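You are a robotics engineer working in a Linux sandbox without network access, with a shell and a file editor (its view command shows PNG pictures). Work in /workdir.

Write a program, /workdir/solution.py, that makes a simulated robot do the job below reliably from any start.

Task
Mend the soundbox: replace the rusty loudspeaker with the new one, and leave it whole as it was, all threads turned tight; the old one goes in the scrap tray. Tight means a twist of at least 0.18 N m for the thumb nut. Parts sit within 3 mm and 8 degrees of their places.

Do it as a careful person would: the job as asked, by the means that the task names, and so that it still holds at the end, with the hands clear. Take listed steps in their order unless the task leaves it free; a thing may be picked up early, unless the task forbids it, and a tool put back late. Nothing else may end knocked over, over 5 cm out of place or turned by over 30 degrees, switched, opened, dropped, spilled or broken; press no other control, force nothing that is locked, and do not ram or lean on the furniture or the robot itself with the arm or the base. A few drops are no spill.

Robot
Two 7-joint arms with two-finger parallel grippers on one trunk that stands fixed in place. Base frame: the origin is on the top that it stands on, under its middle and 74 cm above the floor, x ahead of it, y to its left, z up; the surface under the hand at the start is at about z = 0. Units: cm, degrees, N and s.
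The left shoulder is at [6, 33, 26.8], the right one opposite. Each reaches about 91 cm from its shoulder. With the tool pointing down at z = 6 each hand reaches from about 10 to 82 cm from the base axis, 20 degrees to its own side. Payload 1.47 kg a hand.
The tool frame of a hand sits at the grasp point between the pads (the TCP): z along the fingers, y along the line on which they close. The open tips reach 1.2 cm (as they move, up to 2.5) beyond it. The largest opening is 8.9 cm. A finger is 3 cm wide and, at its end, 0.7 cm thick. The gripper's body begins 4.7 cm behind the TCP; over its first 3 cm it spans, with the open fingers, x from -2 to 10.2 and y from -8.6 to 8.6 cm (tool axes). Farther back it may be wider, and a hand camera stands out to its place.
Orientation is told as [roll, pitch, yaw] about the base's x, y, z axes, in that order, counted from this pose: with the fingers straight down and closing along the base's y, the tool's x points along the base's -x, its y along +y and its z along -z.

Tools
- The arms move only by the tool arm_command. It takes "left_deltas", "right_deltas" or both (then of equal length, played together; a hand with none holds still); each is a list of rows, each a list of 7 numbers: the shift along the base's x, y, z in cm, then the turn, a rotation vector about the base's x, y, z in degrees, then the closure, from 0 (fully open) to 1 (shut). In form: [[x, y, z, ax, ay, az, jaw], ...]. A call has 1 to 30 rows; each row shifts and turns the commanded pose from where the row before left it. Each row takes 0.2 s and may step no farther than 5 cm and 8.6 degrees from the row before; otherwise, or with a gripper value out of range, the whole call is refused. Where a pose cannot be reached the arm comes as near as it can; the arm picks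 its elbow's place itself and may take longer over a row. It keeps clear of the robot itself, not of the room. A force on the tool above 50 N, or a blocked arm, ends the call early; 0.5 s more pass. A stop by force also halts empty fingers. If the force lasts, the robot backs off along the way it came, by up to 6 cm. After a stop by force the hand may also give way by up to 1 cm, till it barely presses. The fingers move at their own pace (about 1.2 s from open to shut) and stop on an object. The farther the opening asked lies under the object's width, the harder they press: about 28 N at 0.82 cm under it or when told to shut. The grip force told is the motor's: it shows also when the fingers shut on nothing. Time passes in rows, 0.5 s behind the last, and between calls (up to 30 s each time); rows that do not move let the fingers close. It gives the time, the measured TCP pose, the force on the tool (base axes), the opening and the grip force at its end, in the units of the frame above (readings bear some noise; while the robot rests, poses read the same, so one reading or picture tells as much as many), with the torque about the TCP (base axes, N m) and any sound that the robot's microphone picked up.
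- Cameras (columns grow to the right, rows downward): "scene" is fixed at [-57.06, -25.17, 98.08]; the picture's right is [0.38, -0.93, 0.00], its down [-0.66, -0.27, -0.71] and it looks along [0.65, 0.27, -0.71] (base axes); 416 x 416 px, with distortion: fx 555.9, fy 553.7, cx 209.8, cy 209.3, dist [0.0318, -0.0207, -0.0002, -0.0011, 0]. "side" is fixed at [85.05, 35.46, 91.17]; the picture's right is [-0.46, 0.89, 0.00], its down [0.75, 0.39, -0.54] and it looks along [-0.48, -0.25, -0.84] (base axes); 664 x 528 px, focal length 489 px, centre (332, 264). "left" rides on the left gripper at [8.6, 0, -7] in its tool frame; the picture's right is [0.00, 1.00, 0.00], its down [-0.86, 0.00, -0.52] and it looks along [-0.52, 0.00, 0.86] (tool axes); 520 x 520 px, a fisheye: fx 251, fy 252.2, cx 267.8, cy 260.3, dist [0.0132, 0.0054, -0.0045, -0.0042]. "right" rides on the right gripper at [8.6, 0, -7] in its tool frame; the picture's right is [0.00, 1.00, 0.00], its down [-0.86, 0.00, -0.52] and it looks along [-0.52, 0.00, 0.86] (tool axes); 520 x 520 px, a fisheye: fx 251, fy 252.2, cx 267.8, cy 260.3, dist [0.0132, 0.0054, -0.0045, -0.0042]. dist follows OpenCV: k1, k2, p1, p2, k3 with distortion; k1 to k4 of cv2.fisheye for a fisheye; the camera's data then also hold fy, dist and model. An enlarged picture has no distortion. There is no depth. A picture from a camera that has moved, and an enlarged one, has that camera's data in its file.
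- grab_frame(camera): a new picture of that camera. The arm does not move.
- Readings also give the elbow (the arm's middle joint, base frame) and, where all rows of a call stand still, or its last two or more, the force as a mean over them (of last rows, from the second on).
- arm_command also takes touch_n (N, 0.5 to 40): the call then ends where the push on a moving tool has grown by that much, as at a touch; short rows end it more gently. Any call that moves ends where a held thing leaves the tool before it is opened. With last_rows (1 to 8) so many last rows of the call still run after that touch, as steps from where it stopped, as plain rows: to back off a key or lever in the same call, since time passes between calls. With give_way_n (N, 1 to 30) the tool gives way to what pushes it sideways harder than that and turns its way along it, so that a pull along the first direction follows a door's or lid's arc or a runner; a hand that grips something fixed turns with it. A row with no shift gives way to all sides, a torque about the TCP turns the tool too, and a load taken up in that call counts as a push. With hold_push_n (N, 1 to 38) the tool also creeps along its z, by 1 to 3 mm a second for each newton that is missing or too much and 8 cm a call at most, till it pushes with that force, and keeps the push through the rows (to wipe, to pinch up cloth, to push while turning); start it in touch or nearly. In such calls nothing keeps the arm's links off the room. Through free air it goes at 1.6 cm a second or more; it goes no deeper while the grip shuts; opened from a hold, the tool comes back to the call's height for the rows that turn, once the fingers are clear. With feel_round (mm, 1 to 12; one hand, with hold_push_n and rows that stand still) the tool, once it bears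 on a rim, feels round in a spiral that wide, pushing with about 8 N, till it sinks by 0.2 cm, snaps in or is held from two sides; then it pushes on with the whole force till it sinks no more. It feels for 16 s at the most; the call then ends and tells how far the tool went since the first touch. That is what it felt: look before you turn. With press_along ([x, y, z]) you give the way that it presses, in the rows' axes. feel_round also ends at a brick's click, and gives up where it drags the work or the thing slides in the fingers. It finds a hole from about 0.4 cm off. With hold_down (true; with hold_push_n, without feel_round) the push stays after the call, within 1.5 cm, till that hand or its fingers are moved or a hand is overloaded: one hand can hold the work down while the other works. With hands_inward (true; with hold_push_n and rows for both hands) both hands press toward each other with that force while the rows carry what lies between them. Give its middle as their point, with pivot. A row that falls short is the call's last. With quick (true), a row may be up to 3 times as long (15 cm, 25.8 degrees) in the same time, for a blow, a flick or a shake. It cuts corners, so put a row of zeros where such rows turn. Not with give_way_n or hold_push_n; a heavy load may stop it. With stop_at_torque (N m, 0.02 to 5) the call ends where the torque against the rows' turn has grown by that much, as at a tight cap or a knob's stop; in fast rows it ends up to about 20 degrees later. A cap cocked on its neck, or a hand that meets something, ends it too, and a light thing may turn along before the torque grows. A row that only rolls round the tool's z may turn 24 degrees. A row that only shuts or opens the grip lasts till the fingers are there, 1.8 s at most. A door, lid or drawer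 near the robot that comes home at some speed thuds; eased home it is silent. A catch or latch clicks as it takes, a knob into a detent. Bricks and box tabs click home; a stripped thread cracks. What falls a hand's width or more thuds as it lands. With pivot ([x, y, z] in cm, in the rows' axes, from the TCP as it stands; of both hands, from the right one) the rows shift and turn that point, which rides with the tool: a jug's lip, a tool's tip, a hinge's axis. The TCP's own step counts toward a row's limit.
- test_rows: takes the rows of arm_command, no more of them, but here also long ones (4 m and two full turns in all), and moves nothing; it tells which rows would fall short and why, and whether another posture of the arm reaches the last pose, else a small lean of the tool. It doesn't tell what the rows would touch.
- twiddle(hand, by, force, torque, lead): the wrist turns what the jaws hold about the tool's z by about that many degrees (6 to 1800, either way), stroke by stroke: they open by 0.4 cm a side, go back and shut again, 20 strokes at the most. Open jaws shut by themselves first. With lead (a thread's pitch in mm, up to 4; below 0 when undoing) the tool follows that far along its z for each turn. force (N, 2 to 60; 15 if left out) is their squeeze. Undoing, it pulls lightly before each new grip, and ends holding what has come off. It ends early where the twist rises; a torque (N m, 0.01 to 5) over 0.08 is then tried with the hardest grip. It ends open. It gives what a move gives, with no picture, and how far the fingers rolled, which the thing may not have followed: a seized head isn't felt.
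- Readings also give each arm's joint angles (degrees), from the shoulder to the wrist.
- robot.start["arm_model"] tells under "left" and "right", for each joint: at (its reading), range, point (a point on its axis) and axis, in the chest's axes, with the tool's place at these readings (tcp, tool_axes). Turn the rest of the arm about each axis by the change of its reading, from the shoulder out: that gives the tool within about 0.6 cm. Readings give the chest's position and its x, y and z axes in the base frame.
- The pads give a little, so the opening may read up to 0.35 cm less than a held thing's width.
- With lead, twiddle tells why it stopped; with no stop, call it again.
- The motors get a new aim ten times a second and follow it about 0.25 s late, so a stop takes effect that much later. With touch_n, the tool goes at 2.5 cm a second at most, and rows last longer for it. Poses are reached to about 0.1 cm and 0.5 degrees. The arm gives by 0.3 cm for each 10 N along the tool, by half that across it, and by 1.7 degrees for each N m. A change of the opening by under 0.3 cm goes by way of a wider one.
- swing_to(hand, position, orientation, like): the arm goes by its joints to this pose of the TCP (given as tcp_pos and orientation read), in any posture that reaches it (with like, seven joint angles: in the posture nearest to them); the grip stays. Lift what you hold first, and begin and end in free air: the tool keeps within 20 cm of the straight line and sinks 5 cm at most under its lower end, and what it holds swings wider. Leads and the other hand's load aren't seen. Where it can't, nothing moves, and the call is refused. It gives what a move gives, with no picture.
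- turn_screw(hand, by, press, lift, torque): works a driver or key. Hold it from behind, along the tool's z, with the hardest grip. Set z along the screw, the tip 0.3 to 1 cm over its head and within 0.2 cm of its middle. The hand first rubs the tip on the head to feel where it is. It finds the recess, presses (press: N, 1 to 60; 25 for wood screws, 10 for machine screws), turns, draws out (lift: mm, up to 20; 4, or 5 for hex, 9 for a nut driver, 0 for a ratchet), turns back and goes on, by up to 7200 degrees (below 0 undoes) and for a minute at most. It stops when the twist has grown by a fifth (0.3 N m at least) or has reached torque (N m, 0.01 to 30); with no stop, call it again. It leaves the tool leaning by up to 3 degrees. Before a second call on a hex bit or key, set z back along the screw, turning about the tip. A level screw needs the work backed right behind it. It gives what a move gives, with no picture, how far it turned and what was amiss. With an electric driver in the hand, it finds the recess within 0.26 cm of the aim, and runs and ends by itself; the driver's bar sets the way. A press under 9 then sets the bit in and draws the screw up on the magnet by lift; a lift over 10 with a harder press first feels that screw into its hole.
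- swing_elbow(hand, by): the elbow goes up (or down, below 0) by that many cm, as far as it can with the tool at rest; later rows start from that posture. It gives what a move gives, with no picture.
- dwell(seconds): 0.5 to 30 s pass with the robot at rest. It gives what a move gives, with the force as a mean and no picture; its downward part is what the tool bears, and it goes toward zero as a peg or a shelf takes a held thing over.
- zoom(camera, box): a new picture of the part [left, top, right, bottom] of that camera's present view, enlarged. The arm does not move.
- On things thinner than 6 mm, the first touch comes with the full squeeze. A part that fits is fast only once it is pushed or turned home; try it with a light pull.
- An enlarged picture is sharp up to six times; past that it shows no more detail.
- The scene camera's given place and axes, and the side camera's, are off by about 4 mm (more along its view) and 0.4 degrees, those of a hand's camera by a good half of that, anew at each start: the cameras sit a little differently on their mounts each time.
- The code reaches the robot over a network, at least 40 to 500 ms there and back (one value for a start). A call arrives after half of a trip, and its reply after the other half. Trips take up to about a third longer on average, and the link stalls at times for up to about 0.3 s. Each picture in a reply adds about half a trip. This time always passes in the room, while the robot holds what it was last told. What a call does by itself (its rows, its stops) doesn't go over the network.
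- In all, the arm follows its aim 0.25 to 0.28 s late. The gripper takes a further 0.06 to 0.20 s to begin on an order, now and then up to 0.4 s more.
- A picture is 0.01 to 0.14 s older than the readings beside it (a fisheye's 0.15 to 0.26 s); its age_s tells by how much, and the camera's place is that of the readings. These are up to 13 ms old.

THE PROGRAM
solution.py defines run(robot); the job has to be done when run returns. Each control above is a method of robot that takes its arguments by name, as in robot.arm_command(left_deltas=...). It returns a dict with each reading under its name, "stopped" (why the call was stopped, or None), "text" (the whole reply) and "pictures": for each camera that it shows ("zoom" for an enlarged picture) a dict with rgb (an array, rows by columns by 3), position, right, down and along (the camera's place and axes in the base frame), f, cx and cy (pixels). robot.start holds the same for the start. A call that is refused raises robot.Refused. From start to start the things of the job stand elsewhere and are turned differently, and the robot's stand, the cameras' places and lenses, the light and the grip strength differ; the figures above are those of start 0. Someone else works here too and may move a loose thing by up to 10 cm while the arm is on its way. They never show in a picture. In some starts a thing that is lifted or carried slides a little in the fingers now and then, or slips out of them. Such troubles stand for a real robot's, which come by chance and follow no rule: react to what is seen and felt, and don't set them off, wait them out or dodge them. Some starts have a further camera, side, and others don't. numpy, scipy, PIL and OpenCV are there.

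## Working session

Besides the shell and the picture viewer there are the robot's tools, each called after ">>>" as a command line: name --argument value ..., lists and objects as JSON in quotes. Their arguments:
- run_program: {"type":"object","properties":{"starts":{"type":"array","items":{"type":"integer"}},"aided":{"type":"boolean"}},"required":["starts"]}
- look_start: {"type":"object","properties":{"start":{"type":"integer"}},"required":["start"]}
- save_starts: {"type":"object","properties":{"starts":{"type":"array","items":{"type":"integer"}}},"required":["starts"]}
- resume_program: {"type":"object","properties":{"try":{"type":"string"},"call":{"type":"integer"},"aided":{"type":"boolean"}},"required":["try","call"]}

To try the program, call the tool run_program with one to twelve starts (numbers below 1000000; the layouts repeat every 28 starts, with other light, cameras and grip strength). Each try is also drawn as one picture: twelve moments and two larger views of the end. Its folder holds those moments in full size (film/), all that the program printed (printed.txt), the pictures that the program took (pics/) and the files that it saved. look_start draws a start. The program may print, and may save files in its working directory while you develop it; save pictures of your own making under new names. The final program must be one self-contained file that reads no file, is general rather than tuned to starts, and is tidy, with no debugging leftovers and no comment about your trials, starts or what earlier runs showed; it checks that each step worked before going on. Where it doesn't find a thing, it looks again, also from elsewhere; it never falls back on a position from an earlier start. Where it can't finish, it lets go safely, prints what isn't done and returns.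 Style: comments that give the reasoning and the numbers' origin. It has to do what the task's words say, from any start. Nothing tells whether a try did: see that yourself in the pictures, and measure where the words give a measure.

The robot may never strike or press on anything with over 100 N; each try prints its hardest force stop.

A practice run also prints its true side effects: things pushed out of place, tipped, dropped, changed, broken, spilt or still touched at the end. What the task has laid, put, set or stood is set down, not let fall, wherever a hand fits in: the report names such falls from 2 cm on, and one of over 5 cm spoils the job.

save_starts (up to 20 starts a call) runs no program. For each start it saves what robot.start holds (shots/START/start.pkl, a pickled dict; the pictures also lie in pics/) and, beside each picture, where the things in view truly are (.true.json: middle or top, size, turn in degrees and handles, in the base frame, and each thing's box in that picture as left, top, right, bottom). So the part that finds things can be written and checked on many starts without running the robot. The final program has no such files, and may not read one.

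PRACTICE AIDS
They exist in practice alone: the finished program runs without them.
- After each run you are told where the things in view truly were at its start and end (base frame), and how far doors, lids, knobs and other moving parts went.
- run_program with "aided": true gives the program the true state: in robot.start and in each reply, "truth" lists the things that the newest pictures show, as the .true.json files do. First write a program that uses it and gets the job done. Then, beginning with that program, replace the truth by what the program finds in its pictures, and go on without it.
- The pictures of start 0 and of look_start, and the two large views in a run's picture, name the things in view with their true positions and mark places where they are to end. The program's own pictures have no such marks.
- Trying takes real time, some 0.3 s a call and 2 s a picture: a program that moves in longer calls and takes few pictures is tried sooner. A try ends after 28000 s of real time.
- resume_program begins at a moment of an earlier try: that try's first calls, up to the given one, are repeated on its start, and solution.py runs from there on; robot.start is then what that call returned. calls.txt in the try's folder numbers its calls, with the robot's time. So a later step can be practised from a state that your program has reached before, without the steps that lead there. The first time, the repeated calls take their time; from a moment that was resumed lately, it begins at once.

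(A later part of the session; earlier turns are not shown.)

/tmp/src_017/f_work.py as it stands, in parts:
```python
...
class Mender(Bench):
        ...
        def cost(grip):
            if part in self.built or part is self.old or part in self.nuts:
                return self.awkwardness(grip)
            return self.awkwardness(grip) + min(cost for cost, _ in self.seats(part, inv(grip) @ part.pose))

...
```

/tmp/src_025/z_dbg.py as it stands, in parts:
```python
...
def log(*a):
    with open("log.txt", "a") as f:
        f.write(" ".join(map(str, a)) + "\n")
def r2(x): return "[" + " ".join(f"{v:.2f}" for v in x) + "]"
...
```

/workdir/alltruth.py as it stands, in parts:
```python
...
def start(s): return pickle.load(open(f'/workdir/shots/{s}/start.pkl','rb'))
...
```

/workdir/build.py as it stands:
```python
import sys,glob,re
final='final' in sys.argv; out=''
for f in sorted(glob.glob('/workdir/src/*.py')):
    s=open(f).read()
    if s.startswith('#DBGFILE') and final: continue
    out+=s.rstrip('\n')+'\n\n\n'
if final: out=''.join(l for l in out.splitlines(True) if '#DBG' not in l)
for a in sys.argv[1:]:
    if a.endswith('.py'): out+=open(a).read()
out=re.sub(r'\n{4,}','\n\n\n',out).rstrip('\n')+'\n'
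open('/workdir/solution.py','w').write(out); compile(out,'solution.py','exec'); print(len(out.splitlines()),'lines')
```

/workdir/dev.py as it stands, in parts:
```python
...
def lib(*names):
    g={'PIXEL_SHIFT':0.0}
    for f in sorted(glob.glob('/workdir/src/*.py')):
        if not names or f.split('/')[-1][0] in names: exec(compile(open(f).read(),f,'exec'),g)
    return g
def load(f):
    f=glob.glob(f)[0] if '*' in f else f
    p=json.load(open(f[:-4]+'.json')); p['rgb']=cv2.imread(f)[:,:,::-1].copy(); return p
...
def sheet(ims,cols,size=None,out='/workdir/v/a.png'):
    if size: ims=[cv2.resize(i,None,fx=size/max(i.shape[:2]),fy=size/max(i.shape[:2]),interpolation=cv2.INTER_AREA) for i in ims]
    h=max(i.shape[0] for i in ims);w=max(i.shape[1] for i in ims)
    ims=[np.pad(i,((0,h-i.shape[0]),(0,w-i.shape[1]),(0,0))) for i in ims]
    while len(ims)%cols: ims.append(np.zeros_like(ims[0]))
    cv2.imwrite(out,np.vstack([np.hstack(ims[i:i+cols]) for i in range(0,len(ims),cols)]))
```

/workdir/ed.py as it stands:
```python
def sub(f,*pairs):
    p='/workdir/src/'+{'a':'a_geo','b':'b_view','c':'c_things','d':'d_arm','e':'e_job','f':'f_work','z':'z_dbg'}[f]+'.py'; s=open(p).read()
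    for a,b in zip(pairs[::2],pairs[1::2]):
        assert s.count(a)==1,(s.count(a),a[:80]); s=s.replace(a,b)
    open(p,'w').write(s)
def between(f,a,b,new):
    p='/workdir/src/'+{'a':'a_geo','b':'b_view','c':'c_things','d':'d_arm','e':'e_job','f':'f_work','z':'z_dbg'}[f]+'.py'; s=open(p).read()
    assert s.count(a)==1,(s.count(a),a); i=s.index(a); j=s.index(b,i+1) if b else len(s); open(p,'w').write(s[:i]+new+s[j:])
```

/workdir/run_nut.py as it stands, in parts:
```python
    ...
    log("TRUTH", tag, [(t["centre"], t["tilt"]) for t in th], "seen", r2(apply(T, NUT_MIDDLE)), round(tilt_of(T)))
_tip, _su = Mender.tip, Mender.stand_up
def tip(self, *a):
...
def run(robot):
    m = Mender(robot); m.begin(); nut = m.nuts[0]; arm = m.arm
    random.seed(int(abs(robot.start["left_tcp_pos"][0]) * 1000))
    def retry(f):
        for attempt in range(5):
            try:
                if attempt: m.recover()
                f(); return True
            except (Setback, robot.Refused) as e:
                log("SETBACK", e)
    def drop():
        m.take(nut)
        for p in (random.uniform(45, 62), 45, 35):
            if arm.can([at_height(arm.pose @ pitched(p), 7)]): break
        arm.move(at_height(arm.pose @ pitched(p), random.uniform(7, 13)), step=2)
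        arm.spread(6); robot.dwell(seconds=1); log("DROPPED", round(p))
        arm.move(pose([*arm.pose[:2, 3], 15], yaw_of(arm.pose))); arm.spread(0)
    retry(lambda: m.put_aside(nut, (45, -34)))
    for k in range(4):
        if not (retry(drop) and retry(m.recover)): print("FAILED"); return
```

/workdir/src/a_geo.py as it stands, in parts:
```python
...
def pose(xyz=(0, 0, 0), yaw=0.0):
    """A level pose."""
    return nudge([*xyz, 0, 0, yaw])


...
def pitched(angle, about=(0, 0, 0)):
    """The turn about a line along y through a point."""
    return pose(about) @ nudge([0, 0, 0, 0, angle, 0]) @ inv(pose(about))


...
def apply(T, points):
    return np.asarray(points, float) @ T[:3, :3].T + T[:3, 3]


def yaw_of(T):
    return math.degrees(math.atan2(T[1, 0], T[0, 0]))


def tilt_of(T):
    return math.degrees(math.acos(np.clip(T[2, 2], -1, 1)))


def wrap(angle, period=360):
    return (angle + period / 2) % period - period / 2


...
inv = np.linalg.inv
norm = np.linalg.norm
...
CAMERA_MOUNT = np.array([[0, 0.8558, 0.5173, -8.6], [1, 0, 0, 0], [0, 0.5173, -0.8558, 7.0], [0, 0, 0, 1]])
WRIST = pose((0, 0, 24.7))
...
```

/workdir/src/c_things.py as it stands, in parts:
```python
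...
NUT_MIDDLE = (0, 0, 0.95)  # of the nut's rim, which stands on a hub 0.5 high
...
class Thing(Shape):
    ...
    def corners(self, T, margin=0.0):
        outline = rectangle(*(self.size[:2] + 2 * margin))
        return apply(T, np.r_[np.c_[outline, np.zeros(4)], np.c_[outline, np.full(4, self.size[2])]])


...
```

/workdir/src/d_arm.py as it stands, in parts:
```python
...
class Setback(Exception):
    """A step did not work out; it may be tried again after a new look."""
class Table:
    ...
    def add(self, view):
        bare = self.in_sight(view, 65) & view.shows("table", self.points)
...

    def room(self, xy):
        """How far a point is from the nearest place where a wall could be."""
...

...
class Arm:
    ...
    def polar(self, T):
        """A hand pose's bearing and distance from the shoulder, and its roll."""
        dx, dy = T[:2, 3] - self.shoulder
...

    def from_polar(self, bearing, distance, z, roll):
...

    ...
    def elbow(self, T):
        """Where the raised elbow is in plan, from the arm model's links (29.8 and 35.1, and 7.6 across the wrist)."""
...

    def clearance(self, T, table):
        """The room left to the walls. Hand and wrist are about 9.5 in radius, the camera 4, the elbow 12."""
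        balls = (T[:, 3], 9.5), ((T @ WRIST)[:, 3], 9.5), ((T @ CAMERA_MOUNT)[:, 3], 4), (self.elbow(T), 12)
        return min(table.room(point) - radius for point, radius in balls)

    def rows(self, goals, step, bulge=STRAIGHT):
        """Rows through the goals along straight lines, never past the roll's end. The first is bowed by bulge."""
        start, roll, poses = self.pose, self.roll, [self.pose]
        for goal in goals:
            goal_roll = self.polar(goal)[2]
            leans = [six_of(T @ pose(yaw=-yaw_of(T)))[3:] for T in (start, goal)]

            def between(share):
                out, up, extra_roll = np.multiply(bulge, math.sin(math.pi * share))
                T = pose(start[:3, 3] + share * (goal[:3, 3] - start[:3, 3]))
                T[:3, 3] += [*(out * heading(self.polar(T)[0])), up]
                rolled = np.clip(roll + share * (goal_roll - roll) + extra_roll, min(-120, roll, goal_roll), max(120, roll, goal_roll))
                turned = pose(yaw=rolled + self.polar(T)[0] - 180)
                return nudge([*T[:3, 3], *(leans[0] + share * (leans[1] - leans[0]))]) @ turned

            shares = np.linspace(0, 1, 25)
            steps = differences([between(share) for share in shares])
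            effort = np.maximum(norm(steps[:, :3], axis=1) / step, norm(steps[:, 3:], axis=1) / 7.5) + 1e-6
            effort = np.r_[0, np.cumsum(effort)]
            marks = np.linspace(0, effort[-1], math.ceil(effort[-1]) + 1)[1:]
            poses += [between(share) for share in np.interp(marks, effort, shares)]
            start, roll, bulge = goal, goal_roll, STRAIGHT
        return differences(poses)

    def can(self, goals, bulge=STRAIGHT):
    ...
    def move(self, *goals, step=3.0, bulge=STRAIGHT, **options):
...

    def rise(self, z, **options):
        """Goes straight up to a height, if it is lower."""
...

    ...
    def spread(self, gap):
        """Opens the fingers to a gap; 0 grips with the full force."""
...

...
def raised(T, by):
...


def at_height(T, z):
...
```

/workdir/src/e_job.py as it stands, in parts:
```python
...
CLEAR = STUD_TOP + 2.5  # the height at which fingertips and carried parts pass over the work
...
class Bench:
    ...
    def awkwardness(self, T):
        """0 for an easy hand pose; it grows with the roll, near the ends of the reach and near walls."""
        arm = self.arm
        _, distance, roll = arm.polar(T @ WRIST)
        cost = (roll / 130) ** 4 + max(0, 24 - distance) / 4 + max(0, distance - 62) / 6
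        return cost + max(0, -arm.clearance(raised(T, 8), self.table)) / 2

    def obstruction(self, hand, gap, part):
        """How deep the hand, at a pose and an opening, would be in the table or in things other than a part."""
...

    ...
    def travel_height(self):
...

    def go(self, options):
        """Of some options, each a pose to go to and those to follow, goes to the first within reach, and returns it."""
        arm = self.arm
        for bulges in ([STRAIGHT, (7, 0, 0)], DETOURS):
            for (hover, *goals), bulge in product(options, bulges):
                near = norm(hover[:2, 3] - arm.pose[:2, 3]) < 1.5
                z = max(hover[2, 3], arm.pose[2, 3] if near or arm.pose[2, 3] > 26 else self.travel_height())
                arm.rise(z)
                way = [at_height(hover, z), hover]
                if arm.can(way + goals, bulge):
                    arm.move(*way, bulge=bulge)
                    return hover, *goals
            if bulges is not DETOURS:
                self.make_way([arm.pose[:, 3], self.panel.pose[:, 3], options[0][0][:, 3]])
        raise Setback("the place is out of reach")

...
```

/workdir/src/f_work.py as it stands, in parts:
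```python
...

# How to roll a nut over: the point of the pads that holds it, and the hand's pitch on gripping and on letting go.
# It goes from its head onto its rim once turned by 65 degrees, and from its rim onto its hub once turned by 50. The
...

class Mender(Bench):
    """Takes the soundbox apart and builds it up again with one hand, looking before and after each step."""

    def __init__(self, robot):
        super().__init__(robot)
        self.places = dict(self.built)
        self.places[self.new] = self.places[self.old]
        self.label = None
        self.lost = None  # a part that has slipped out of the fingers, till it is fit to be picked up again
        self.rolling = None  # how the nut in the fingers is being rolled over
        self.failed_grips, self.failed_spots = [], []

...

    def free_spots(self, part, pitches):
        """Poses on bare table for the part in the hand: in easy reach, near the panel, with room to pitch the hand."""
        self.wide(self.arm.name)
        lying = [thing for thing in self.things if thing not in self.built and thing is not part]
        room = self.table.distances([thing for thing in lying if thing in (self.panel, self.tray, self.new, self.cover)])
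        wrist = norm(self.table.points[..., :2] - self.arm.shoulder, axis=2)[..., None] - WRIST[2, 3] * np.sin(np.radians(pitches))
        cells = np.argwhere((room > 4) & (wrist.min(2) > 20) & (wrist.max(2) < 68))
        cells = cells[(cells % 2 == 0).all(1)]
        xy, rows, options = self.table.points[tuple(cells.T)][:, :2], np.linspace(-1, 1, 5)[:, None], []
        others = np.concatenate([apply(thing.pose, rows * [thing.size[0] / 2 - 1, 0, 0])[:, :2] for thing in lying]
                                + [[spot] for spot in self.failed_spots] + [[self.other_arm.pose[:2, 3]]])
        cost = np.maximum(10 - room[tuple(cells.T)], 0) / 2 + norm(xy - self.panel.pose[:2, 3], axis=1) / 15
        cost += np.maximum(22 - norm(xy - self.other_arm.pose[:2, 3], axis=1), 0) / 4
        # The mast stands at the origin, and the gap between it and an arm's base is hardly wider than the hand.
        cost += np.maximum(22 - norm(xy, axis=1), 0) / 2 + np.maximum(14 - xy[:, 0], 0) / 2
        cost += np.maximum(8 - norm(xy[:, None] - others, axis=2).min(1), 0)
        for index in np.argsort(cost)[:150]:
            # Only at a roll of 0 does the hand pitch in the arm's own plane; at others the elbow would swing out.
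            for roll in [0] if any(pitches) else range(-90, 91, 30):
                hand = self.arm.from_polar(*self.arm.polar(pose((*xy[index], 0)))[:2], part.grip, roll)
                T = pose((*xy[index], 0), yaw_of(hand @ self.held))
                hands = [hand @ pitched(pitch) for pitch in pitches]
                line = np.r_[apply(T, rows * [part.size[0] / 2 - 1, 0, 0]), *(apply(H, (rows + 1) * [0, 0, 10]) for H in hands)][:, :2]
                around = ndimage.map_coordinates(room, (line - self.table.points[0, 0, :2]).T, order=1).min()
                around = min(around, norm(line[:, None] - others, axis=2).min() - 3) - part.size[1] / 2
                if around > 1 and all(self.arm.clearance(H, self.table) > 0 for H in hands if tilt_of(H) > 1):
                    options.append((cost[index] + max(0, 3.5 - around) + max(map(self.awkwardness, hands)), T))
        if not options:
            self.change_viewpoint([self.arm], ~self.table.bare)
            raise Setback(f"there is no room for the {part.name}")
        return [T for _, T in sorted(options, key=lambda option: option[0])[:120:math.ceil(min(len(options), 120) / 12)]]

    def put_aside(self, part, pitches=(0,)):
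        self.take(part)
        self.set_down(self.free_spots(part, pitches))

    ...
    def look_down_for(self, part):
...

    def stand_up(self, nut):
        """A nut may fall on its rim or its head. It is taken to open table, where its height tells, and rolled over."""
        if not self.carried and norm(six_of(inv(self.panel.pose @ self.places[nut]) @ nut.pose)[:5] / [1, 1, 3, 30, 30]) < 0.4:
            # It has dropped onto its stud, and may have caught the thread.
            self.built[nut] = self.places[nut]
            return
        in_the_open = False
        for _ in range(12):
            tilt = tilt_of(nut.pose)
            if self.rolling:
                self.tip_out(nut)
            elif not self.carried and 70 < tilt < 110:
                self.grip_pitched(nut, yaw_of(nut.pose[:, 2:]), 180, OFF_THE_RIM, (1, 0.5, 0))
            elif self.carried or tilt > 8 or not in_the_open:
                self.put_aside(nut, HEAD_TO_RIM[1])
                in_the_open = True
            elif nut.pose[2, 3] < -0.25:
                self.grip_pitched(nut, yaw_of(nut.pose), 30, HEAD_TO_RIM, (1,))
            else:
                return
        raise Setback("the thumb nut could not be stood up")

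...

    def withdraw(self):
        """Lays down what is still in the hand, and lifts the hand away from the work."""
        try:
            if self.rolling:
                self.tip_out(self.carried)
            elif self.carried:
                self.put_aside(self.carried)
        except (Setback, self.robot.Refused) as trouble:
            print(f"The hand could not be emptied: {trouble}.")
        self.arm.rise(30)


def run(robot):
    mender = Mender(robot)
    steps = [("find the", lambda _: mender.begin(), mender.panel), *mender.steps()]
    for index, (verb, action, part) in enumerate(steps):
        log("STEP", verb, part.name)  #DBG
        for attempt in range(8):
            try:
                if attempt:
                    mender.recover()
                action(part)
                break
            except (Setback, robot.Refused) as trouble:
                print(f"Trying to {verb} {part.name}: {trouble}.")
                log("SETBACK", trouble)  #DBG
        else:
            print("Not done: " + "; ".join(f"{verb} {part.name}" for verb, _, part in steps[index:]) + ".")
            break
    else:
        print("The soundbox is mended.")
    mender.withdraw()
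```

```bash
cd /workdir; cat > t_spots.py <<'EOF'
from dev import *
import pickle,re
g=lib(); g['log']=lambda *a:None
for d in sorted(glob.glob('runs/016_*')+glob.glob('runs/017_*')+glob.glob('runs/025_*'),key=lambda d:int(d.split('start')[1])%28):
    s=int(d.split('start')[1]); st=pickle.load(open(f'shots/{s%28}/start.pkl','rb'))
    class R: start=st
    m=g['Mender'](R); L=open(d+'/log.txt').read()
    m.arm=m.arms['left' if L.count(' l twi')>0 else 'right']
    for f in sorted(glob.glob(d+'/pics/*_left.png')+glob.glob(d+'/pics/*_right.png')):
        p=load(f); m.table.add(g['View'](p))
    last={}; 
    head=L.split('STEP fit the new')[0]
    for k in re.finditer(r'fit \d+  (.*?) \[(.*?)\] yaw (\S+) tilt \S+ edges (\S+)',head):
        if float(k[4])>.62: last[k[1]]=g['pose']([*np.array(k[2].split(),float)[:2],0],float(k[3]))
    for t in m.things: t.pose=last[t.name]
    m.built={}; nut=m.nuts[0]; m.held=g['pose']((0,0,-2.75)); m.wide=lambda c:None
    m.change_viewpoint=lambda *a:None
    try:
        sp=m.free_spots(nut,(45,-34)); T=sp[0]; b,r,_=m.arm.polar(T)
        h=m.arm.from_polar(b,r,2.7,0)
        print(s,m.arm.name[0],len(sp),np.round(T[:2,3]),round(b),round(r),'clear',[round(m.arm.clearance(h@g['pitched'](p),m.table),1) for p in (45,-34)])
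    except g['Setback']: print(s,'NONE')
EOF
python3 t_spots.py
```

```text
0 l 12 [44. 52.] 27 42 clear [np.float64(13.5), np.float64(8.2)]
1 l 11 [42. 56.] 33 43 clear [np.float64(11.7), np.float64(6.7)]
2 l 10 [42. 56.] 33 43 clear [np.float64(11.3), np.float64(6.9)]
3 l 11 [42. 56.] 33 43 clear [np.float64(11.7), np.float64(6.3)]
4 l 11 [42. 56.] 33 43 clear [np.float64(11.7), np.float64(6.0)]
5 NONE
6 l 10 [44. 58.] 33 45 clear [np.float64(10.1), np.float64(4.6)]
7 l 10 [44. 52.] 27 42 clear [np.float64(14.4), np.float64(2.9)]
8 l 12 [38. 60.] 40 42 clear [np.float64(6.9), np.float64(4.0)]
9 l 9 [52. 24.] -11 47 clear [np.float64(21.6), np.float64(10.2)]
10 l 9 [ 14. -20.] -81 54 clear [np.float64(17.5), np.float64(3.8)]
11 l 10 [46. 56.] 30 46 clear [np.float64(13.8), np.float64(0.5)]
12 NONE
13 l 10 [46. 58.] 32 47 clear [np.float64(11.7), np.float64(1.8)]
14 l 1 [ -8. -18.] -105 53 clear [np.float64(21.3), np.float64(7.5)]
15 l 10 [44. 62.] 37 48 clear [np.float64(7.3), np.float64(0.9)]
44 l 10 [38. 60.] 40 42 clear [np.float64(9.2), np.float64(4.0)]
45 l 10 [40. 58.] 36 42 clear [np.float64(9.6), np.float64(6.5)]
46 r 3 [32. 14.] 61 54 clear [np.float64(24.5), np.float64(17.5)]
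47 l 4 [48. 52.] 24 46 clear [np.float64(13.1), np.float64(0.2)]Traceback (most recent call last):
  File "/workdir/t_spots.py", line 15, in <module>
    for t in m.things: t.pose=last[t.name]
                              ~~~~^^^^^^^^
KeyError: 'rear cover'
```

```bash
cd /workdir; python3 - <<'EOF'
s=open('t_spots.py').read()
s=s.replace("    for t in m.things: t.pose=last[t.name]\n","    for t in m.things: t.pose=last.get(t.name,last['panel'])\n")
s=s.replace("    try:\n","    im=np.dstack([m.table.bare*160]*3).astype('u1')[::-1,::-1].copy(); px=lambda p:(int(89-p[1]),int(99-p[0]))\n    for t in m.things: cv2.polylines(im,[np.array([px(c) for c in t.corners(t.pose)[:4]])],1,(0,0,255))\n    cv2.circle(im,px(m.arm.shoulder),2,(0,255,255));cv2.circle(im,px(m.arm.shoulder),42,(0,255,255)); cv2.putText(im,str(s),(2,14),0,.5,(255,255,255)); ims.append(im)\n    try:\n")
s=s.replace("for d in sorted","ims=[]\nfor d in sorted").replace("[round(m.arm.clearance(h@g['pitched'](p),m.table),1)","[round(float(m.arm.clearance(h@g['pitched'](p),m.table)),1)")
s=s.replace("        print(s,m.arm","        cv2.circle(im,px(T[:2,3]),2,(0,255,0),-1); print(s,m.arm")
s+="sheet(ims,6,270)\n"
open('t_spots.py','w').write(s)
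EOF
python3 t_spots.py | tail -9
```

```text
47 l 4 [48. 52.] 24 46 clear [13.1, 0.2]
48 NONE
49 l 7 [42. 64.] 41 48 clear [4.9, 0.3]
50 l 12 [42. 54.] 30 42 clear [12.4, 8.3]
51 l 11 [40. 56.] 34 41 clear [10.7, 8.1]
52 l 11 [36. 62.] 44 42 clear [6.1, 0.7]
53 l 11 [46. 60.] 34 48 clear [9.9, 0.3]
54 l 4 [36. 62.] 44 42 clear [6.1, 0.8]
55 l 12 [40. 58.] 36 42 clear [9.0, 5.8]
```

View /workdir/v/a.png

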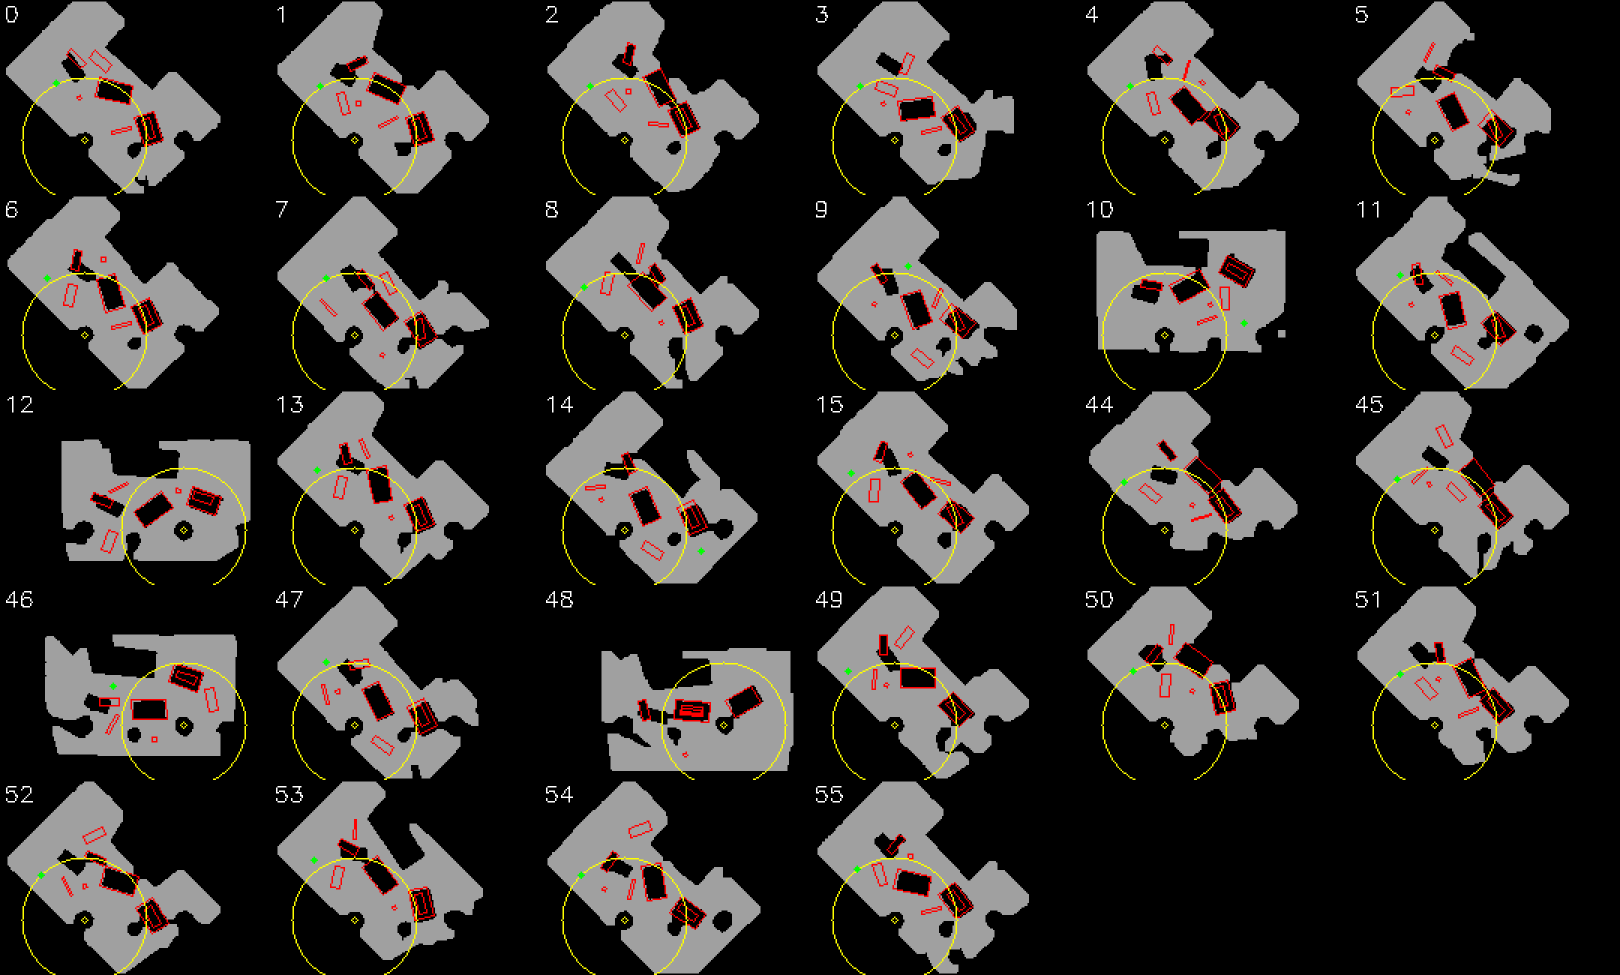

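```bash
cd /workdir; for s in 0 5 20 23; do echo $s $(grep -c "SETBACK.*left the tool" runs/028_start$s/log.txt) $(grep -c "held thumb\|TIP" runs/028_start$s/log.txt); done; grep -B3 "SETBACK.*left the tool" runs/028_start5/log.txt | grep " arm " | grep -v SETB | cut -c1-130 | head -12
cat > /tmp/e1.py <<'EOF'
from ed import *
between('f','# How to roll a nut over','class Mender','''# A nut tips from its head onto its rim once turned by 70 degrees, and from its rim onto its hub once turned by 20. At a
# pitch of 45 the corners of the pads still reach down to it, and at -34 the camera still clears the table.
GRIP_PITCH, RELEASE_PITCH = 45, -34
PAD_CORNER, PAD_TIP = (1.1, 0, -2.3), (0, 0, -2.15)


''')
sub('f', '''  # how the nut in the fingers is being rolled over''', '''  # the point of the pads at which a nut is held to be rolled over''',
'def free_spots(self, part, pitches):','def free_spots(self, part, pitch):',
'''        wrist = norm(self.table.points[..., :2] - self.arm.shoulder, axis=2)[..., None] - WRIST[2, 3] * np.sin(np.radians(pitches))
        cells = np.argwhere((room > 4) & (wrist.min(2) > 20) & (wrist.max(2) < 68))
''','''        distance = norm(self.table.points[..., :2] - self.arm.shoulder, axis=2)
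        wrist = distance - (pitched(pitch) @ WRIST)[0, 3]
        cells = np.argwhere((room > 4) & (np.minimum(distance, wrist) > 20) & (np.maximum(distance, wrist) < 68))
''',
'[0] if any(pitches) else','[0] if pitch else',
'''                hands = [hand @ pitched(pitch) for pitch in pitches]
                line = np.r_[apply(T, rows * [part.size[0] / 2 - 1, 0, 0]), *(apply(H, (rows + 1) * [0, 0, 10]) for H in hands)][:, :2]
''','''                leaning = hand @ pitched(pitch)
                line = np.r_[apply(T, rows * [part.size[0] / 2 - 1, 0, 0]), apply(leaning, (rows + 1) * [0, 0, 8])][:, :2]
''',
'''                if around > 1 and all(self.arm.clearance(H, self.table) > 0 for H in hands if tilt_of(H) > 1):
                    options.append((cost[index] + max(0, 3.5 - around) + max(map(self.awkwardness, hands)), T))
''','''                if around > 1 and not (pitch and self.arm.clearance(leaning, self.table) < 0):
                    options.append((cost[index] + max(0, 3.5 - around) + max(map(self.awkwardness, (hand, leaning))), T))
''',
'def put_aside(self, part, pitches=(0,)):','def put_aside(self, part, pitch=0):',
'self.free_spots(part, pitches))','self.free_spots(part, pitch))',
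'for attempt in range(8):','for attempt in range(12):')
between('f','        in_the_open = False\n','    def withdraw','''        in_the_open = room_to_pitch = False
        for _ in range(12):
            # The shape is fitted upright, so that a nut on its head seems sunk into the table by the height of its hub.
            tilt, on_head = tilt_of(nut.pose), nut.pose[2, 3] < -0.25
            if self.rolling:
                self.tip_out(nut)
                in_the_open, room_to_pitch = True, False
            elif not self.carried and 70 < tilt < 110:
                self.grip_to_roll(nut, yaw_of(nut.pose[:, 2:]), 180, PAD_TIP, 0)
            elif self.carried or tilt > 8 or not in_the_open or on_head and not room_to_pitch:
                self.put_aside(nut, GRIP_PITCH)
                in_the_open = room_to_pitch = True
            elif on_head:
                self.grip_to_roll(nut, yaw_of(nut.pose), 30, PAD_CORNER, GRIP_PITCH)
            else:
                return
        raise Setback("the thumb nut could not be stood up")

    def grip_to_roll(self, nut, yaw, period, point, pitch):
        """Picks a nut up with a point of the pads. The hand keeps its heading, so that the nut rolls on and not back."""
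        arm = self.arm
        turn = yaw_of(arm.pose) + wrap(yaw - yaw_of(arm.pose), period)
        grips = [pose(apply(nut.pose, NUT_MIDDLE), turn + way) @ pitched(pitch) @ inv(pose(point)) for way in (0, period)]
        grips.sort(key=lambda grip: 4 * (abs(arm.polar(grip)[2]) > 130) + self.obstruction(raised(grip, 0.7), nut.width + 1.4, nut) // 0.5)
        _, grip = self.go([(at_height(grip, CLEAR + 2), grip) for grip in grips])
        arm.spread(nut.width + 1.4)
        log("   TIP", r2(apply(nut.pose, NUT_MIDDLE)), pitch, round(arm.polar(grip)[2]))  #DBG
        if arm.move(raised(grip, 1), step=0.5, touch_n=4) or arm.move(grip, step=0.1, touch_n=2.5):
            arm.move(raised(arm.pose, 0.2))
        arm.spread(0)
        if abs(arm.gap - nut.width) > 0.4:
            arm.spread(nut.width + 1.4)
            raise Setback("the fingers missed the thumb nut")
        self.carried, self.held, self.rolling = nut, inv(arm.pose) @ nut.pose, point
        arm.rise(self.travel_height())

    def tip_out(self, nut):
        """Sets the nut down on open table with the hand pitched the other way."""
        arm, point = self.arm, self.rolling
        middles = [arm.from_polar(*arm.polar(T)[:2], nut.width / 2, 0) for T in self.free_spots(nut, RELEASE_PITCH)]
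        _, hand = self.go([(at_height(T, self.travel_height()), T @ pitched(RELEASE_PITCH) @ inv(pose(point))) for T in middles])
        arm.move(at_height(hand, arm.pose[2, 3]))
        if not arm.move(raised(hand, 1), step=0.5, touch_n=4):
            arm.move(raised(hand, -0.8), step=0.15, touch_n=2.5)
        nut.pose, self.carried, self.rolling = pose([*apply(hand, point)[:2], 0]), None, None
        arm.spread(nut.width + 1.4)
        self.look_down_for(nut)

''')
EOF
python3 - <<'EOF'
import sys; sys.path.insert(0,'/workdir'); exec(open('/tmp/e1.py').read())
s=open('t_spots.py').read()
i=s.index('    try:'); j=s.index('sheet(')
s=s[:i]+'''    out=[]
    for p,c in ((45,(0,255,0)),(-34,(255,100,0))):
      try:
        sp=m.free_spots(nut,p); T=sp[0]; b,r,_=m.arm.polar(T); h=m.arm.from_polar(b,r,2.7,0)
        cv2.circle(im,px(T[:2,3]),2,c,-1); out.append((len(sp),round(b),round(r),round(float(m.arm.clearance(h@g['pitched'](p),m.table)))))
      except g['Setback']: out.append(None)
    print(s,*out,end=' | ')
'''+s[j:]
open('t_spots.py','w').write(s)
EOF
python3 build.py; python3 t_spots.py
```

```text
0 0 18
5 4 24
20 0 14
23 0 34
267 l arm 2  [30.03 49.96 2.76] [-0.2, 0.0, -159.5] F [1.1, -0.5, -0.1] gap 4.4 j -18 -10  
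268 l arm 1  [30.04 49.96 2.75] [-0.2, 0.0, -159.5] F [-0.3, 0.3, -0.1] gap 2.47 j -18 -10  
271 l arm 5 {'touch_n': 15} [30.01 50.04 7.73] [-0.2, 0.0, -159.5] F [0.1, -0.2, 0.7] gap 0.0 j -16 -8 stopped in row 3 (left hand
289 l arm 2  [28.94 53.45 2.66] [-0.7, 0.0, -125.1] F [-0.3, 0.3, -0.1] gap 4.42 j -14 16  
290 l arm 1  [28.95 53.45 2.66] [-0.7, 0.0, -125.1] F [0.5, -0.4, -0.2] gap 2.5 j -14 16  
294 l arm 5 {'touch_n': 15} [28.82 53.45 9.99] [-0.7, -0.1, -125.1] F [-0.2, -0.1, 0.1] gap 0.0 j -13 19 stopped in row 4 (left ha
348 l arm 2  [29.92 48.98 2.95] [-0.1, 44.9, -82.7] F [-0.4, -0.6, -0.5] gap 3.97 j 92 143  
349 l arm 1  [29.93 48.97 2.96] [-0.1, 44.9, -82.7] F [1.0, -1.0, 1.3] gap 2.62 j 92 143  
352 l arm 13  [29.42 51.84 4.67] [0.1, -30.3, -82.6] F [-1.4, -0.5, -0.8] gap 0.0 j -8 25 stopped in row 13 (left hand): the held 
374 l arm 2  [29.85 48.37 2.68] [0.2, -0.4, -145.1] F [-0.3, 0.2, -0.7] gap 4.4 j 1 2  
375 l arm 1  [29.85 48.37 2.68] [0.2, -0.4, -145.6] F [0.1, 0.6, 0.1] gap 2.49 j 1 1  
377 l arm 5 {'touch_n': 15} [29.73 48.33 6.66] [0.2, -0.4, -145.6] F [-0.5, -0.2, 0.4] gap 0.0 j 1 1 stopped in row 2 (left hand):
1520 lines
0 (12, 27, 42, 13) (12, -56, 25, 27) | 1 (12, 33, 43, 12) (12, 32, 40, 10) | 2 (11, 22, 52, 14) (11, 17, 44, 12) | 3 (12, 33, 43, 12) (12, -20, 38, 19) | 4 (12, 33, 43, 12) (12, 30, 42, 8) | 5 (12, -65, 61, 3) (11, 14, 21, 24) | 6 (12, 27, 47, 13) (11, -8, 22, 19) | 7 (11, 27, 42, 14) (11, 22, 24, 16) | 8 (12, 38, 43, 8) (12, 3, 22, 18) | 9 (12, -12, 45, 22) (11, -12, 43, 13) | 10 (12, -77, 54, 17) (12, 54, 24, 5) | 11 (12, -63, 57, 7) (11, 39, 33, 9) | 12 (12, -9, 45, 7) (11, -25, 40, 2) | 13 (12, 31, 44, 12) (12, -8, 22, 20) | 14 (11, 29, 52, 7) (12, 35, 44, 1) | 15 (12, 25, 55, 11) (12, 3, 22, 18) | 44 (12, 15, 58, 12) (12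, -27, 25, 25) | 45 (11, -71, 67, 6) (11, 20, 45, 9) | 46 (11, 61, 54, 24) (10, 57, 44, 19) | 47 (12, -7, 60, 13) (11, -60, 36, 13) | 48 (11, -22, 41, 4) (9, -2, 26, 2) | 49 (12, 21, 58, 9) (12, -54, 24, 26) | 50 (12, 30, 42, 12) (11, 25, 31, 14) | 51 (11, -69, 66, 5) (12, 28, 41, 10) | 52 (11, -72, 64, 3) (11, 44, 28, 7) | 53 (12, 33, 45, 11) (11, -2, 24, 19) | 54 (11, -73, 62, 7) (12, -14, 45, 10) | 55 (12, 36, 42, 9) (12, 37, 38, 6) | 
```

```bash
cd /workdir; cat > /tmp/e1.py <<'EOF'
from ed import *
between('f','''        """Picks a nut up with a point of the pads.''','        arm.spread(nut.width + 1.4)\n        log(','''        """Picks a nut up with a point of the pads, at the roll nearest to 0, so that it is rolled on and never back."""
        arm, middle = self.arm, pose(apply(nut.pose, NUT_MIDDLE), yaw)
        bearing, distance, roll = arm.polar(middle)
        grip = arm.from_polar(bearing, distance, middle[2, 3], wrap(roll, period)) @ pitched(pitch) @ inv(pose(point))
        self.go([(at_height(grip, CLEAR + 2), grip)])
''')
between('d','''        """The room left to the walls.''','    def rows(','''        """The room left to the walls, with the gripper's two sides, the camera, the wrist and the elbow taken as balls."""
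        centres = [*apply(T, [(0, 5.5, 7), (0, -5.5, 7), CAMERA_MOUNT[:3, 3], WRIST[:3, 3]]), self.elbow(T)]
        return min(table.room(centre) - radius for centre, radius in zip(centres, (4, 4, 4, 9.5, 12)))

''')
sub('e','''                way = [at_height(hover, z), hover]
                if arm.can(way + goals, bulge):
                    arm.move(*way, bulge=bulge)
                    return hover, *goals
''','''                start, way = arm.pose, [at_height(hover, z), hover]
                if arm.can(way + goals, bulge):
                    # Where a wall could be, the hand goes slowly and stops at a touch.
                    gently = {"touch_n": 10} if arm.clearance(hover, self.table) < 0 else {}
                    log("   WALL", round(arm.clearance(hover, self.table), 1)) if gently else 0  #DBG
                    if arm.move(*way, bulge=bulge, **gently):
                        arm.move(start)
                        raise Setback("the hand has touched something on its way")
                    return (hover, *goals)
''','max(0, -arm.clearance(raised(T, 8), self.table)) / 2','max(0, -arm.clearance(raised(T, 8), self.table))')
sub('f','''np.r_[apply(T, rows''','''np.r_[apply(T, rows''')
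s=open('/workdir/run_nut.py').read()
s=s.replace('Mender.tip,','Mender.tip_out,').replace('m.put_aside(nut, (45, -34))','m.put_aside(nut, 45)').replace('range(5)','range(10)')
open('/workdir/run_nut.py','w').write(s)
EOF
python3 - <<'EOF'
import sys; sys.path.insert(0,'/workdir'); exec(open('/tmp/e1.py').read())
EOF
grep -n "\*(" src/*.py | grep "np.r_\|np.c_"; grep -n tip run_nut.py; python3 build.py run_nut.py
```

```text
9:_tip, _su = Mender.tip_out, Mender.stand_up
10:def tip(self, *a):
11:    _tip(self, *a); tr(self, "tipped")
14:Mender.tip_out, Mender.stand_up = tip, su
1559 lines
```

>>> run_program --starts '[5,12,20,23,10,14]' --aided true

```text
start 5: the program ran to its end; ended at 713 s after 369 calls; force stops 0; side effects: pod nut0 is still touched; picture: runs/029_start5/film.png
truly, at the start (base frame, cm): speaker panel middle [24.7, 20.2, 4.5], turned -153.0 degrees; new loudspeaker middle [50.4, 26.2, 1.6], turned 65.0 degrees; rear cover middle [24.7, 20.2, 5.7], turned -153.0 degrees; thumb nut middle [29.9, 22.8, 8.0], turned -153.0 degrees; thumb nut middle [19.4, 17.5, 8.0], turned -153.0 degrees; pod scrap top [11.9, -9.7, 0.4], turned -134.0 degrees; leaflet middle [52.7, 2.9, 13.3], turned -129.0 degrees; spares board middle [46.1, 37.9, 0.8], turned -130.0 degrees; scrap tray middle [11.9, -9.7, 1.5], turned -134.0 degrees
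truly, at the end (base frame, cm): speaker panel middle [24.7, 20.2, 4.5], turned -153.0 degrees; new loudspeaker middle [50.4, 26.2, 1.6], turned 65.0 degrees; rear cover middle [24.7, 20.2, 5.8], turned -153.0 degrees; thumb nut middle [33.2, 43.2, 12.6], turned -5.0 degrees; thumb nut middle [19.4, 17.5, 8.0], turned -153.0 degrees; pod scrap top [11.9, -9.7, 0.4], turned -134.0 degrees; spares board middle [46.1, 37.9, 0.8], turned -130.0 degrees; leaflet middle [52.7, 2.9, 13.3], turned -129.0 degrees
FAILED

start 12: the program ran to its end; ended at 648 s after 315 calls; force stops 0; side effects: pod nut0 is still touched; picture: runs/029_start12/film.png
truly, at the start (base frame, cm): speaker panel middle [19.3, -13.2, 4.5], turned -54.0 degrees; new loudspeaker middle [25.6, 21.3, 2.8], turned -110.0 degrees; rear cover middle [19.3, -13.2, 5.7], turned -54.0 degrees; thumb nut middle [15.8, -8.4, 8.0], turned -54.0 degrees; thumb nut middle [22.8, -17.9, 8.0], turned -54.0 degrees; pod scrap top [25.1, -47.2, 0.4], turned -109.0 degrees; leaflet middle [50.9, -8.2, 13.3], turned -94.0 degrees; scrap tray middle [25.1, -47.2, 1.5], turned -109.0 degrees; spares board middle [22.0, 16.0, 0.8], turned -117.0 degrees
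truly, at the end (base frame, cm): speaker panel middle [18.0, -13.0, 4.5], turned -58.0 degrees; new loudspeaker middle [25.6, 21.3, 2.8], turned -110.0 degrees; rear cover middle [18.0, -13.0, 5.8], turned -58.0 degrees; thumb nut middle [36.3, 8.7, 15.6], turned -14.0 degrees; thumb nut middle [21.2, -18.0, 8.0], turned -57.0 degrees; pod scrap top [25.1, -47.2, 0.4], turned -109.0 degrees; spares board middle [22.0, 16.0, 0.8], turned -117.0 degrees; leaflet middle [55.0, -6.7, 13.3], turned -88.0 degrees
FAILED

start 20: the program ran to its end; ended at 391 s after 168 calls; force stops 0; side effects: pod nut0 is still touched; picture: runs/029_start20/film.png
truly, at the start (base frame, cm): speaker panel middle [15.4, -11.9, 4.5], turned -94.0 degrees; new loudspeaker middle [15.7, 19.6, 2.5], turned -169.0 degrees; rear cover middle [15.4, -11.9, 5.7], turned -94.0 degrees; thumb nut middle [15.8, -6.0, 8.0], turned -94.0 degrees; thumb nut middle [15.0, -17.8, 8.0], turned -94.0 degrees; pod scrap top [22.0, -47.4, 0.4], turned -60.0 degrees; leaflet middle [39.5, -3.7, 13.3], turned -84.0 degrees; scrap tray middle [22.0, -47.4, 1.5], turned -60.0 degrees; spares board middle [11.9, 12.6, 0.8], turned -104.0 degrees
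truly, at the end (base frame, cm): speaker panel middle [15.4, -11.9, 4.5], turned -94.0 degrees; new loudspeaker middle [15.7, 19.6, 2.5], turned -169.0 degrees; rear cover middle [15.3, -11.9, 5.8], turned -93.0 degrees; thumb nut middle [34.8, -31.9, 12.4], turned 71.0 degrees; thumb nut middle [15.0, -17.8, 8.0], turned -94.0 degrees; pod scrap top [22.0, -47.4, 0.4], turned -60.0 degrees; scrap tray middle [22.0, -47.4, 1.5], turned -60.0 degrees; leaflet middle [42.2, -4.8, 13.3], turned -78.0 degrees
FAILED

start 23: the program ran to its end; ended at 818 s after 379 calls; force stops 0; side effects: pod nut0 is still touched; picture: runs/029_start23/film.png
truly, at the start (base frame, cm): speaker panel middle [37.2, 9.0, 4.5], turned -153.0 degrees; new loudspeaker middle [54.4, 29.2, 1.6], turned 6.0 degrees; rear cover middle [37.2, 9.0, 5.7], turned -153.0 degrees; thumb nut middle [42.5, 11.7, 8.0], turned -153.0 degrees; thumb nut middle [32.0, 6.3, 8.0], turned -153.0 degrees; pod scrap top [18.3, -8.6, 0.4], turned -139.0 degrees; leaflet middle [54.6, -7.3, 13.3], turned -133.0 degrees; spares board middle [52.4, 41.1, 0.8], turned -140.0 degrees; scrap tray middle [18.3, -8.6, 1.5], turned -139.0 degrees
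truly, at the end (base frame, cm): speaker panel middle [37.2, 9.0, 4.5], turned -153.0 degrees; new loudspeaker middle [54.4, 29.2, 1.6], turned 6.0 degrees; rear cover middle [37.2, 9.1, 5.8], turned -152.0 degrees; thumb nut middle [35.1, 25.2, 12.6], turned -83.0 degrees; thumb nut middle [32.0, 6.3, 8.0], turned -153.0 degrees; pod scrap top [18.3, -8.6, 0.4], turned -139.0 degrees; spares board middle [52.4, 41.1, 0.8], turned -140.0 degrees; leaflet middle [54.6, -7.3, 13.3], turned -133.0 degrees; scrap tray middle [18.3, -8.6, 1.5], turned -139.0 degrees
FAILED

start 10: the program ran to its end; ended at 813 s after 928 calls; force stops 0; side effects: pod nut0 is still touched; picture: runs/029_start10/film.png
truly, at the start (base frame, cm): speaker panel middle [38.1, 16.0, 4.5], turned -62.0 degrees; new loudspeaker middle [39.5, 41.0, 2.0], turned -98.0 degrees; rear cover middle [38.1, 16.0, 5.7], turned -62.0 degrees; thumb nut middle [35.3, 21.2, 8.0], turned -62.0 degrees; thumb nut middle [40.9, 10.8, 8.0], turned -62.0 degrees; pod scrap top [48.1, -15.2, 0.4], turned -120.0 degrees; leaflet middle [61.7, 24.8, 13.3], turned -92.0 degrees; scrap tray middle [48.1, -15.2, 1.5], turned -120.0 degrees; spares board middle [33.1, 45.8, 0.8], turned -108.0 degrees
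truly, at the end (base frame, cm): speaker panel middle [38.1, 16.0, 4.5], turned -61.0 degrees; new loudspeaker middle [39.5, 41.0, 2.0], turned -98.0 degrees; rear cover middle [38.0, 16.0, 5.8], turned -61.0 degrees; thumb nut middle [22.9, 8.3, 12.2], turned 13.0 degrees; thumb nut middle [40.9, 10.9, 8.0], turned -61.0 degrees; pod scrap top [48.1, -15.2, 0.4], turned -120.0 degrees; scrap tray middle [48.1, -15.2, 1.5], turned -120.0 degrees; spares board middle [33.1, 45.8, 0.8], turned -108.0 degrees; leaflet middle [61.7, 24.8, 13.3], turned -92.0 degrees
FAILED

start 14: the program ran to its end; ended at 800 s after 417 calls; force stops 0; side effects: pod nut0 is still touched; picture: runs/029_start14/film.png
truly, at the start (base frame, cm): speaker panel middle [21.3, 18.9, 4.5], turned -158.0 degrees; new loudspeaker middle [50.2, 29.5, 2.1], turned -156.0 degrees; rear cover middle [21.3, 18.9, 5.7], turned -158.0 degrees; thumb nut middle [26.7, 21.1, 8.0], turned -158.0 degrees; thumb nut middle [15.8, 16.6, 8.0], turned -158.0 degrees; pod scrap top [12.0, -13.2, 0.4], turned -155.0 degrees; leaflet middle [48.7, 3.7, 13.3], turned -136.0 degrees; spares board middle [45.1, 37.7, 0.8], turned -105.0 degrees
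truly, at the end (base frame, cm): speaker panel middle [21.3, 18.9, 4.5], turned -158.0 degrees; new loudspeaker middle [50.2, 29.5, 2.1], turned -156.0 degrees; rear cover middle [21.3, 18.9, 5.8], turned -157.0 degrees; thumb nut middle [31.1, 43.3, 12.6], turned -91.0 degrees; thumb nut middle [15.8, 16.6, 8.0], turned -158.0 degrees; pod scrap top [12.0, -13.2, 0.4], turned -155.0 degrees; spares board middle [45.1, 37.7, 0.8], turned -105.0 degrees; leaflet middle [48.7, 3.7, 13.3], turned -136.0 degrees
FAILED
```

```bash
cd /workdir; for s in 5 12 20 23 10 14; do echo == $s; grep "SETBACK\|TRUTH\|TIP\|DROPPED\|WALL" runs/029_start$s/log.txt | cut -c1-120 | uniq -c | head -16; done
```

```text
== 5
      1    WALL -1.6
      1    WALL -0.8
      1    WALL -1.8
      1    WALL -3.2
      1 DROPPED 49
      1 TRUTH found [([42.2, 62.2, 0.8], 180)] seen [42.18 62.18 0.39] 2
      1    TIP [41.86 56.01 0.49] 45 0
      1 TRUTH tipped [([32.4, 42.3, 0.8], 0)] seen [32.33 42.29 0.74] 2
      1 TRUTH stood [([32.4, 42.3, 0.8], 0)] seen [32.33 42.29 0.74] 2
      1 DROPPED 35
      1 TRUTH found [([38.3, 43.6, 0.8], 180)] seen [38.24 43.59 0.27] 4
      1 SETBACK the left arm was stopped: stopped in row 7 (left hand): the held thing left the tool; the commanded pose is now 
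      1 TRUTH found [([39.8, 48.8, 0.8], 180)] seen [39.71 48.80 0.53] 3
      1    TIP [41.79 55.82 0.50] 45 3
      1 TRUTH tipped [([32.1, 43.1, 0.8], 0)] seen [32.03 43.16 0.95] 0
      1 TRUTH stood [([32.1, 43.1, 0.8], 0)] seen [32.03 43.16 0.95] 0
== 12
      1    WALL -3.9
      1    WALL -2.8
      1 DROPPED 47
      1 TRUTH found [([36.1, 13.9, 0.8], 0)] seen [36.15 13.88 0.70] 1
      1 TRUTH stood [([34.1, 6.2, 0.8], 0)] seen [34.01 6.12 0.95] 0
      1 DROPPED 46
      1 TRUTH found [([35.9, 11.0, 1.2], 90)] seen [35.99 11.26 0.84] 91
      1    TIP [35.99 11.26 0.84] 0 -3
      1 TRUTH tipped [([32.8, -1.0, 0.8], 180)] seen [32.70 -1.04 0.37] 3
      1    TIP [34.09 6.00 0.51] 45 -5
      1 TRUTH tipped [([32.3, -1.5, 1.2], 90)] seen [32.08 -1.76 1.08] 92
      1    TIP [32.08 -1.76 1.08] 0 1
      1 TRUTH tipped [([32.9, -1.0, 0.8], 0)] seen [32.88 -0.98 0.95] 0
      1 TRUTH stood [([32.9, -1.0, 0.8], 0)] seen [32.88 -0.98 0.95] 0
      1 DROPPED 58
      1 TRUTH found [([33.9, 1.8, 0.8], 0)] seen [33.77 1.63 0.51] 16
== 20
      1 DROPPED 59
      1 TRUTH found [([45.8, -35.0, 1.2], 90)] seen [45.63 -35.03 1.29] 93
      1    WALL -0.8
      1    TIP [45.63 -35.03 1.29] 0 24
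      1 TRUTH tipped [([33.0, -32.0, 0.8], 0)] seen [33.04 -31.93 0.95] 0
      1 TRUTH stood [([33.0, -32.0, 0.8], 0)] seen [33.04 -31.93 0.95] 0
     10 SETBACK the right arm fell short of its aim
== 23
      1 DROPPED 55
      1 TRUTH found [([45.5, 52.7, 1.2], 90)] seen [45.41 52.43 1.03] 93
      1    TIP [45.41 52.43 1.03] 0 32
      1 TRUTH tipped [([33.3, 25.7, 0.8], 0)] seen [33.29 25.70 0.95] 0
      1 TRUTH stood [([33.3, 25.7, 0.8], 0)] seen [33.29 25.70 0.95] 0
      1 DROPPED 35
      1 TRUTH found [([38.4, 24.3, 0.8], 180)] seen [38.32 24.37 0.07] 2
      1    TIP [42.14 53.87 0.50] 45 0
      1 TRUTH tipped [([32.4, 25.4, 1.2], 90)] seen [32.11 25.50 1.03] 93
      1    TIP [32.11 25.50 1.03] 0 2
      1 TRUTH tipped [([33.5, 25.7, 0.8], 0)] seen [33.46 25.68 0.95] 0
      1 TRUTH stood [([33.5, 25.7, 0.8], 0)] seen [33.46 25.68 0.95] 0
      1 DROPPED 35
      1 TRUTH found [([38.4, 26.1, 1.2], 90)] seen [38.59 26.26 2.09] 87
      1    TIP [38.59 26.26 2.09] 0 76
      1 SETBACK the fingers missed the thumb nut
== 10
      1 DROPPED 55
      1 TRUTH found [([36.9, 1.1, 0.8], 0)] seen [36.86 1.12 0.95] 0
      1 TRUTH stood [([28.1, -2.0, 0.8], 0)] seen [28.05 -2.02 0.95] 0
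      1 DROPPED 50
      1 TRUTH found [([28.0, -11.3, 1.2], 90)] seen [27.80 -11.47 0.99] 93
      1    TIP [27.80 -11.47 0.99] 0 -68
      1 TRUTH tipped [([22.6, 9.1, 0.8], 180)] seen [22.53 9.13 0.42] 3
      1 SETBACK the left arm was stopped: stopped in row 14 (left hand): the held thing left the tool; the commanded pose is now
      1 TRUTH found [([28.1, -1.7, 0.8], 180)] seen [28.05 -1.70 0.35] 3
      1    TIP [27.98 -2.08 0.52] 45 7
      1 SETBACK the left arm was stopped: stopped in row 6 (left hand): the held thing left the tool; the commanded pose is now 
      1 TRUTH found [([22.1, 19.5, 0.8], 180)] seen [22.01 19.51 0.54] 1
      1 SETBACK the place is out of reach
      1 TRUTH found [([22.1, 19.5, 0.8], 180)] seen [21.99 19.55 0.49] 1
      1 SETBACK the place is out of reach
      1 TRUTH found [([22.1, 19.5, 0.8], 180)] seen [21.99 19.53 0.52] 1
== 14
      1    WALL -7.1
      1    WALL -6.9
      1    WALL -8.0
      1    WALL -4.7
      1    WALL -5.2
      1    WALL -9.1
      1    WALL -1.3
      1 DROPPED 54
      1 TRUTH found [([37.6, 48.1, 1.2], 90)] seen [38.02 48.21 0.99] 92
      1    TIP [38.02 48.21 0.99] 0 -34
      1 TRUTH tipped [([28.8, 42.3, 0.8], 180)] seen [28.79 42.35 0.38] 3
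      1 SETBACK the thumb nut has slipped out of the fingers
      1 SETBACK the left arm was stopped: stopped in row 2 (left hand): the held thing left the tool; the commanded pose is now 
      1 TRUTH found [([42.1, 49.1, 0.8], 180)] seen [42.16 49.20 0.39] 3
      1    TIP [42.00 56.05 0.45] 45 -3
      1 SETBACK the left arm was stopped: stopped in row 22 (left hand): the held thing left the tool; the commanded pose is now
```

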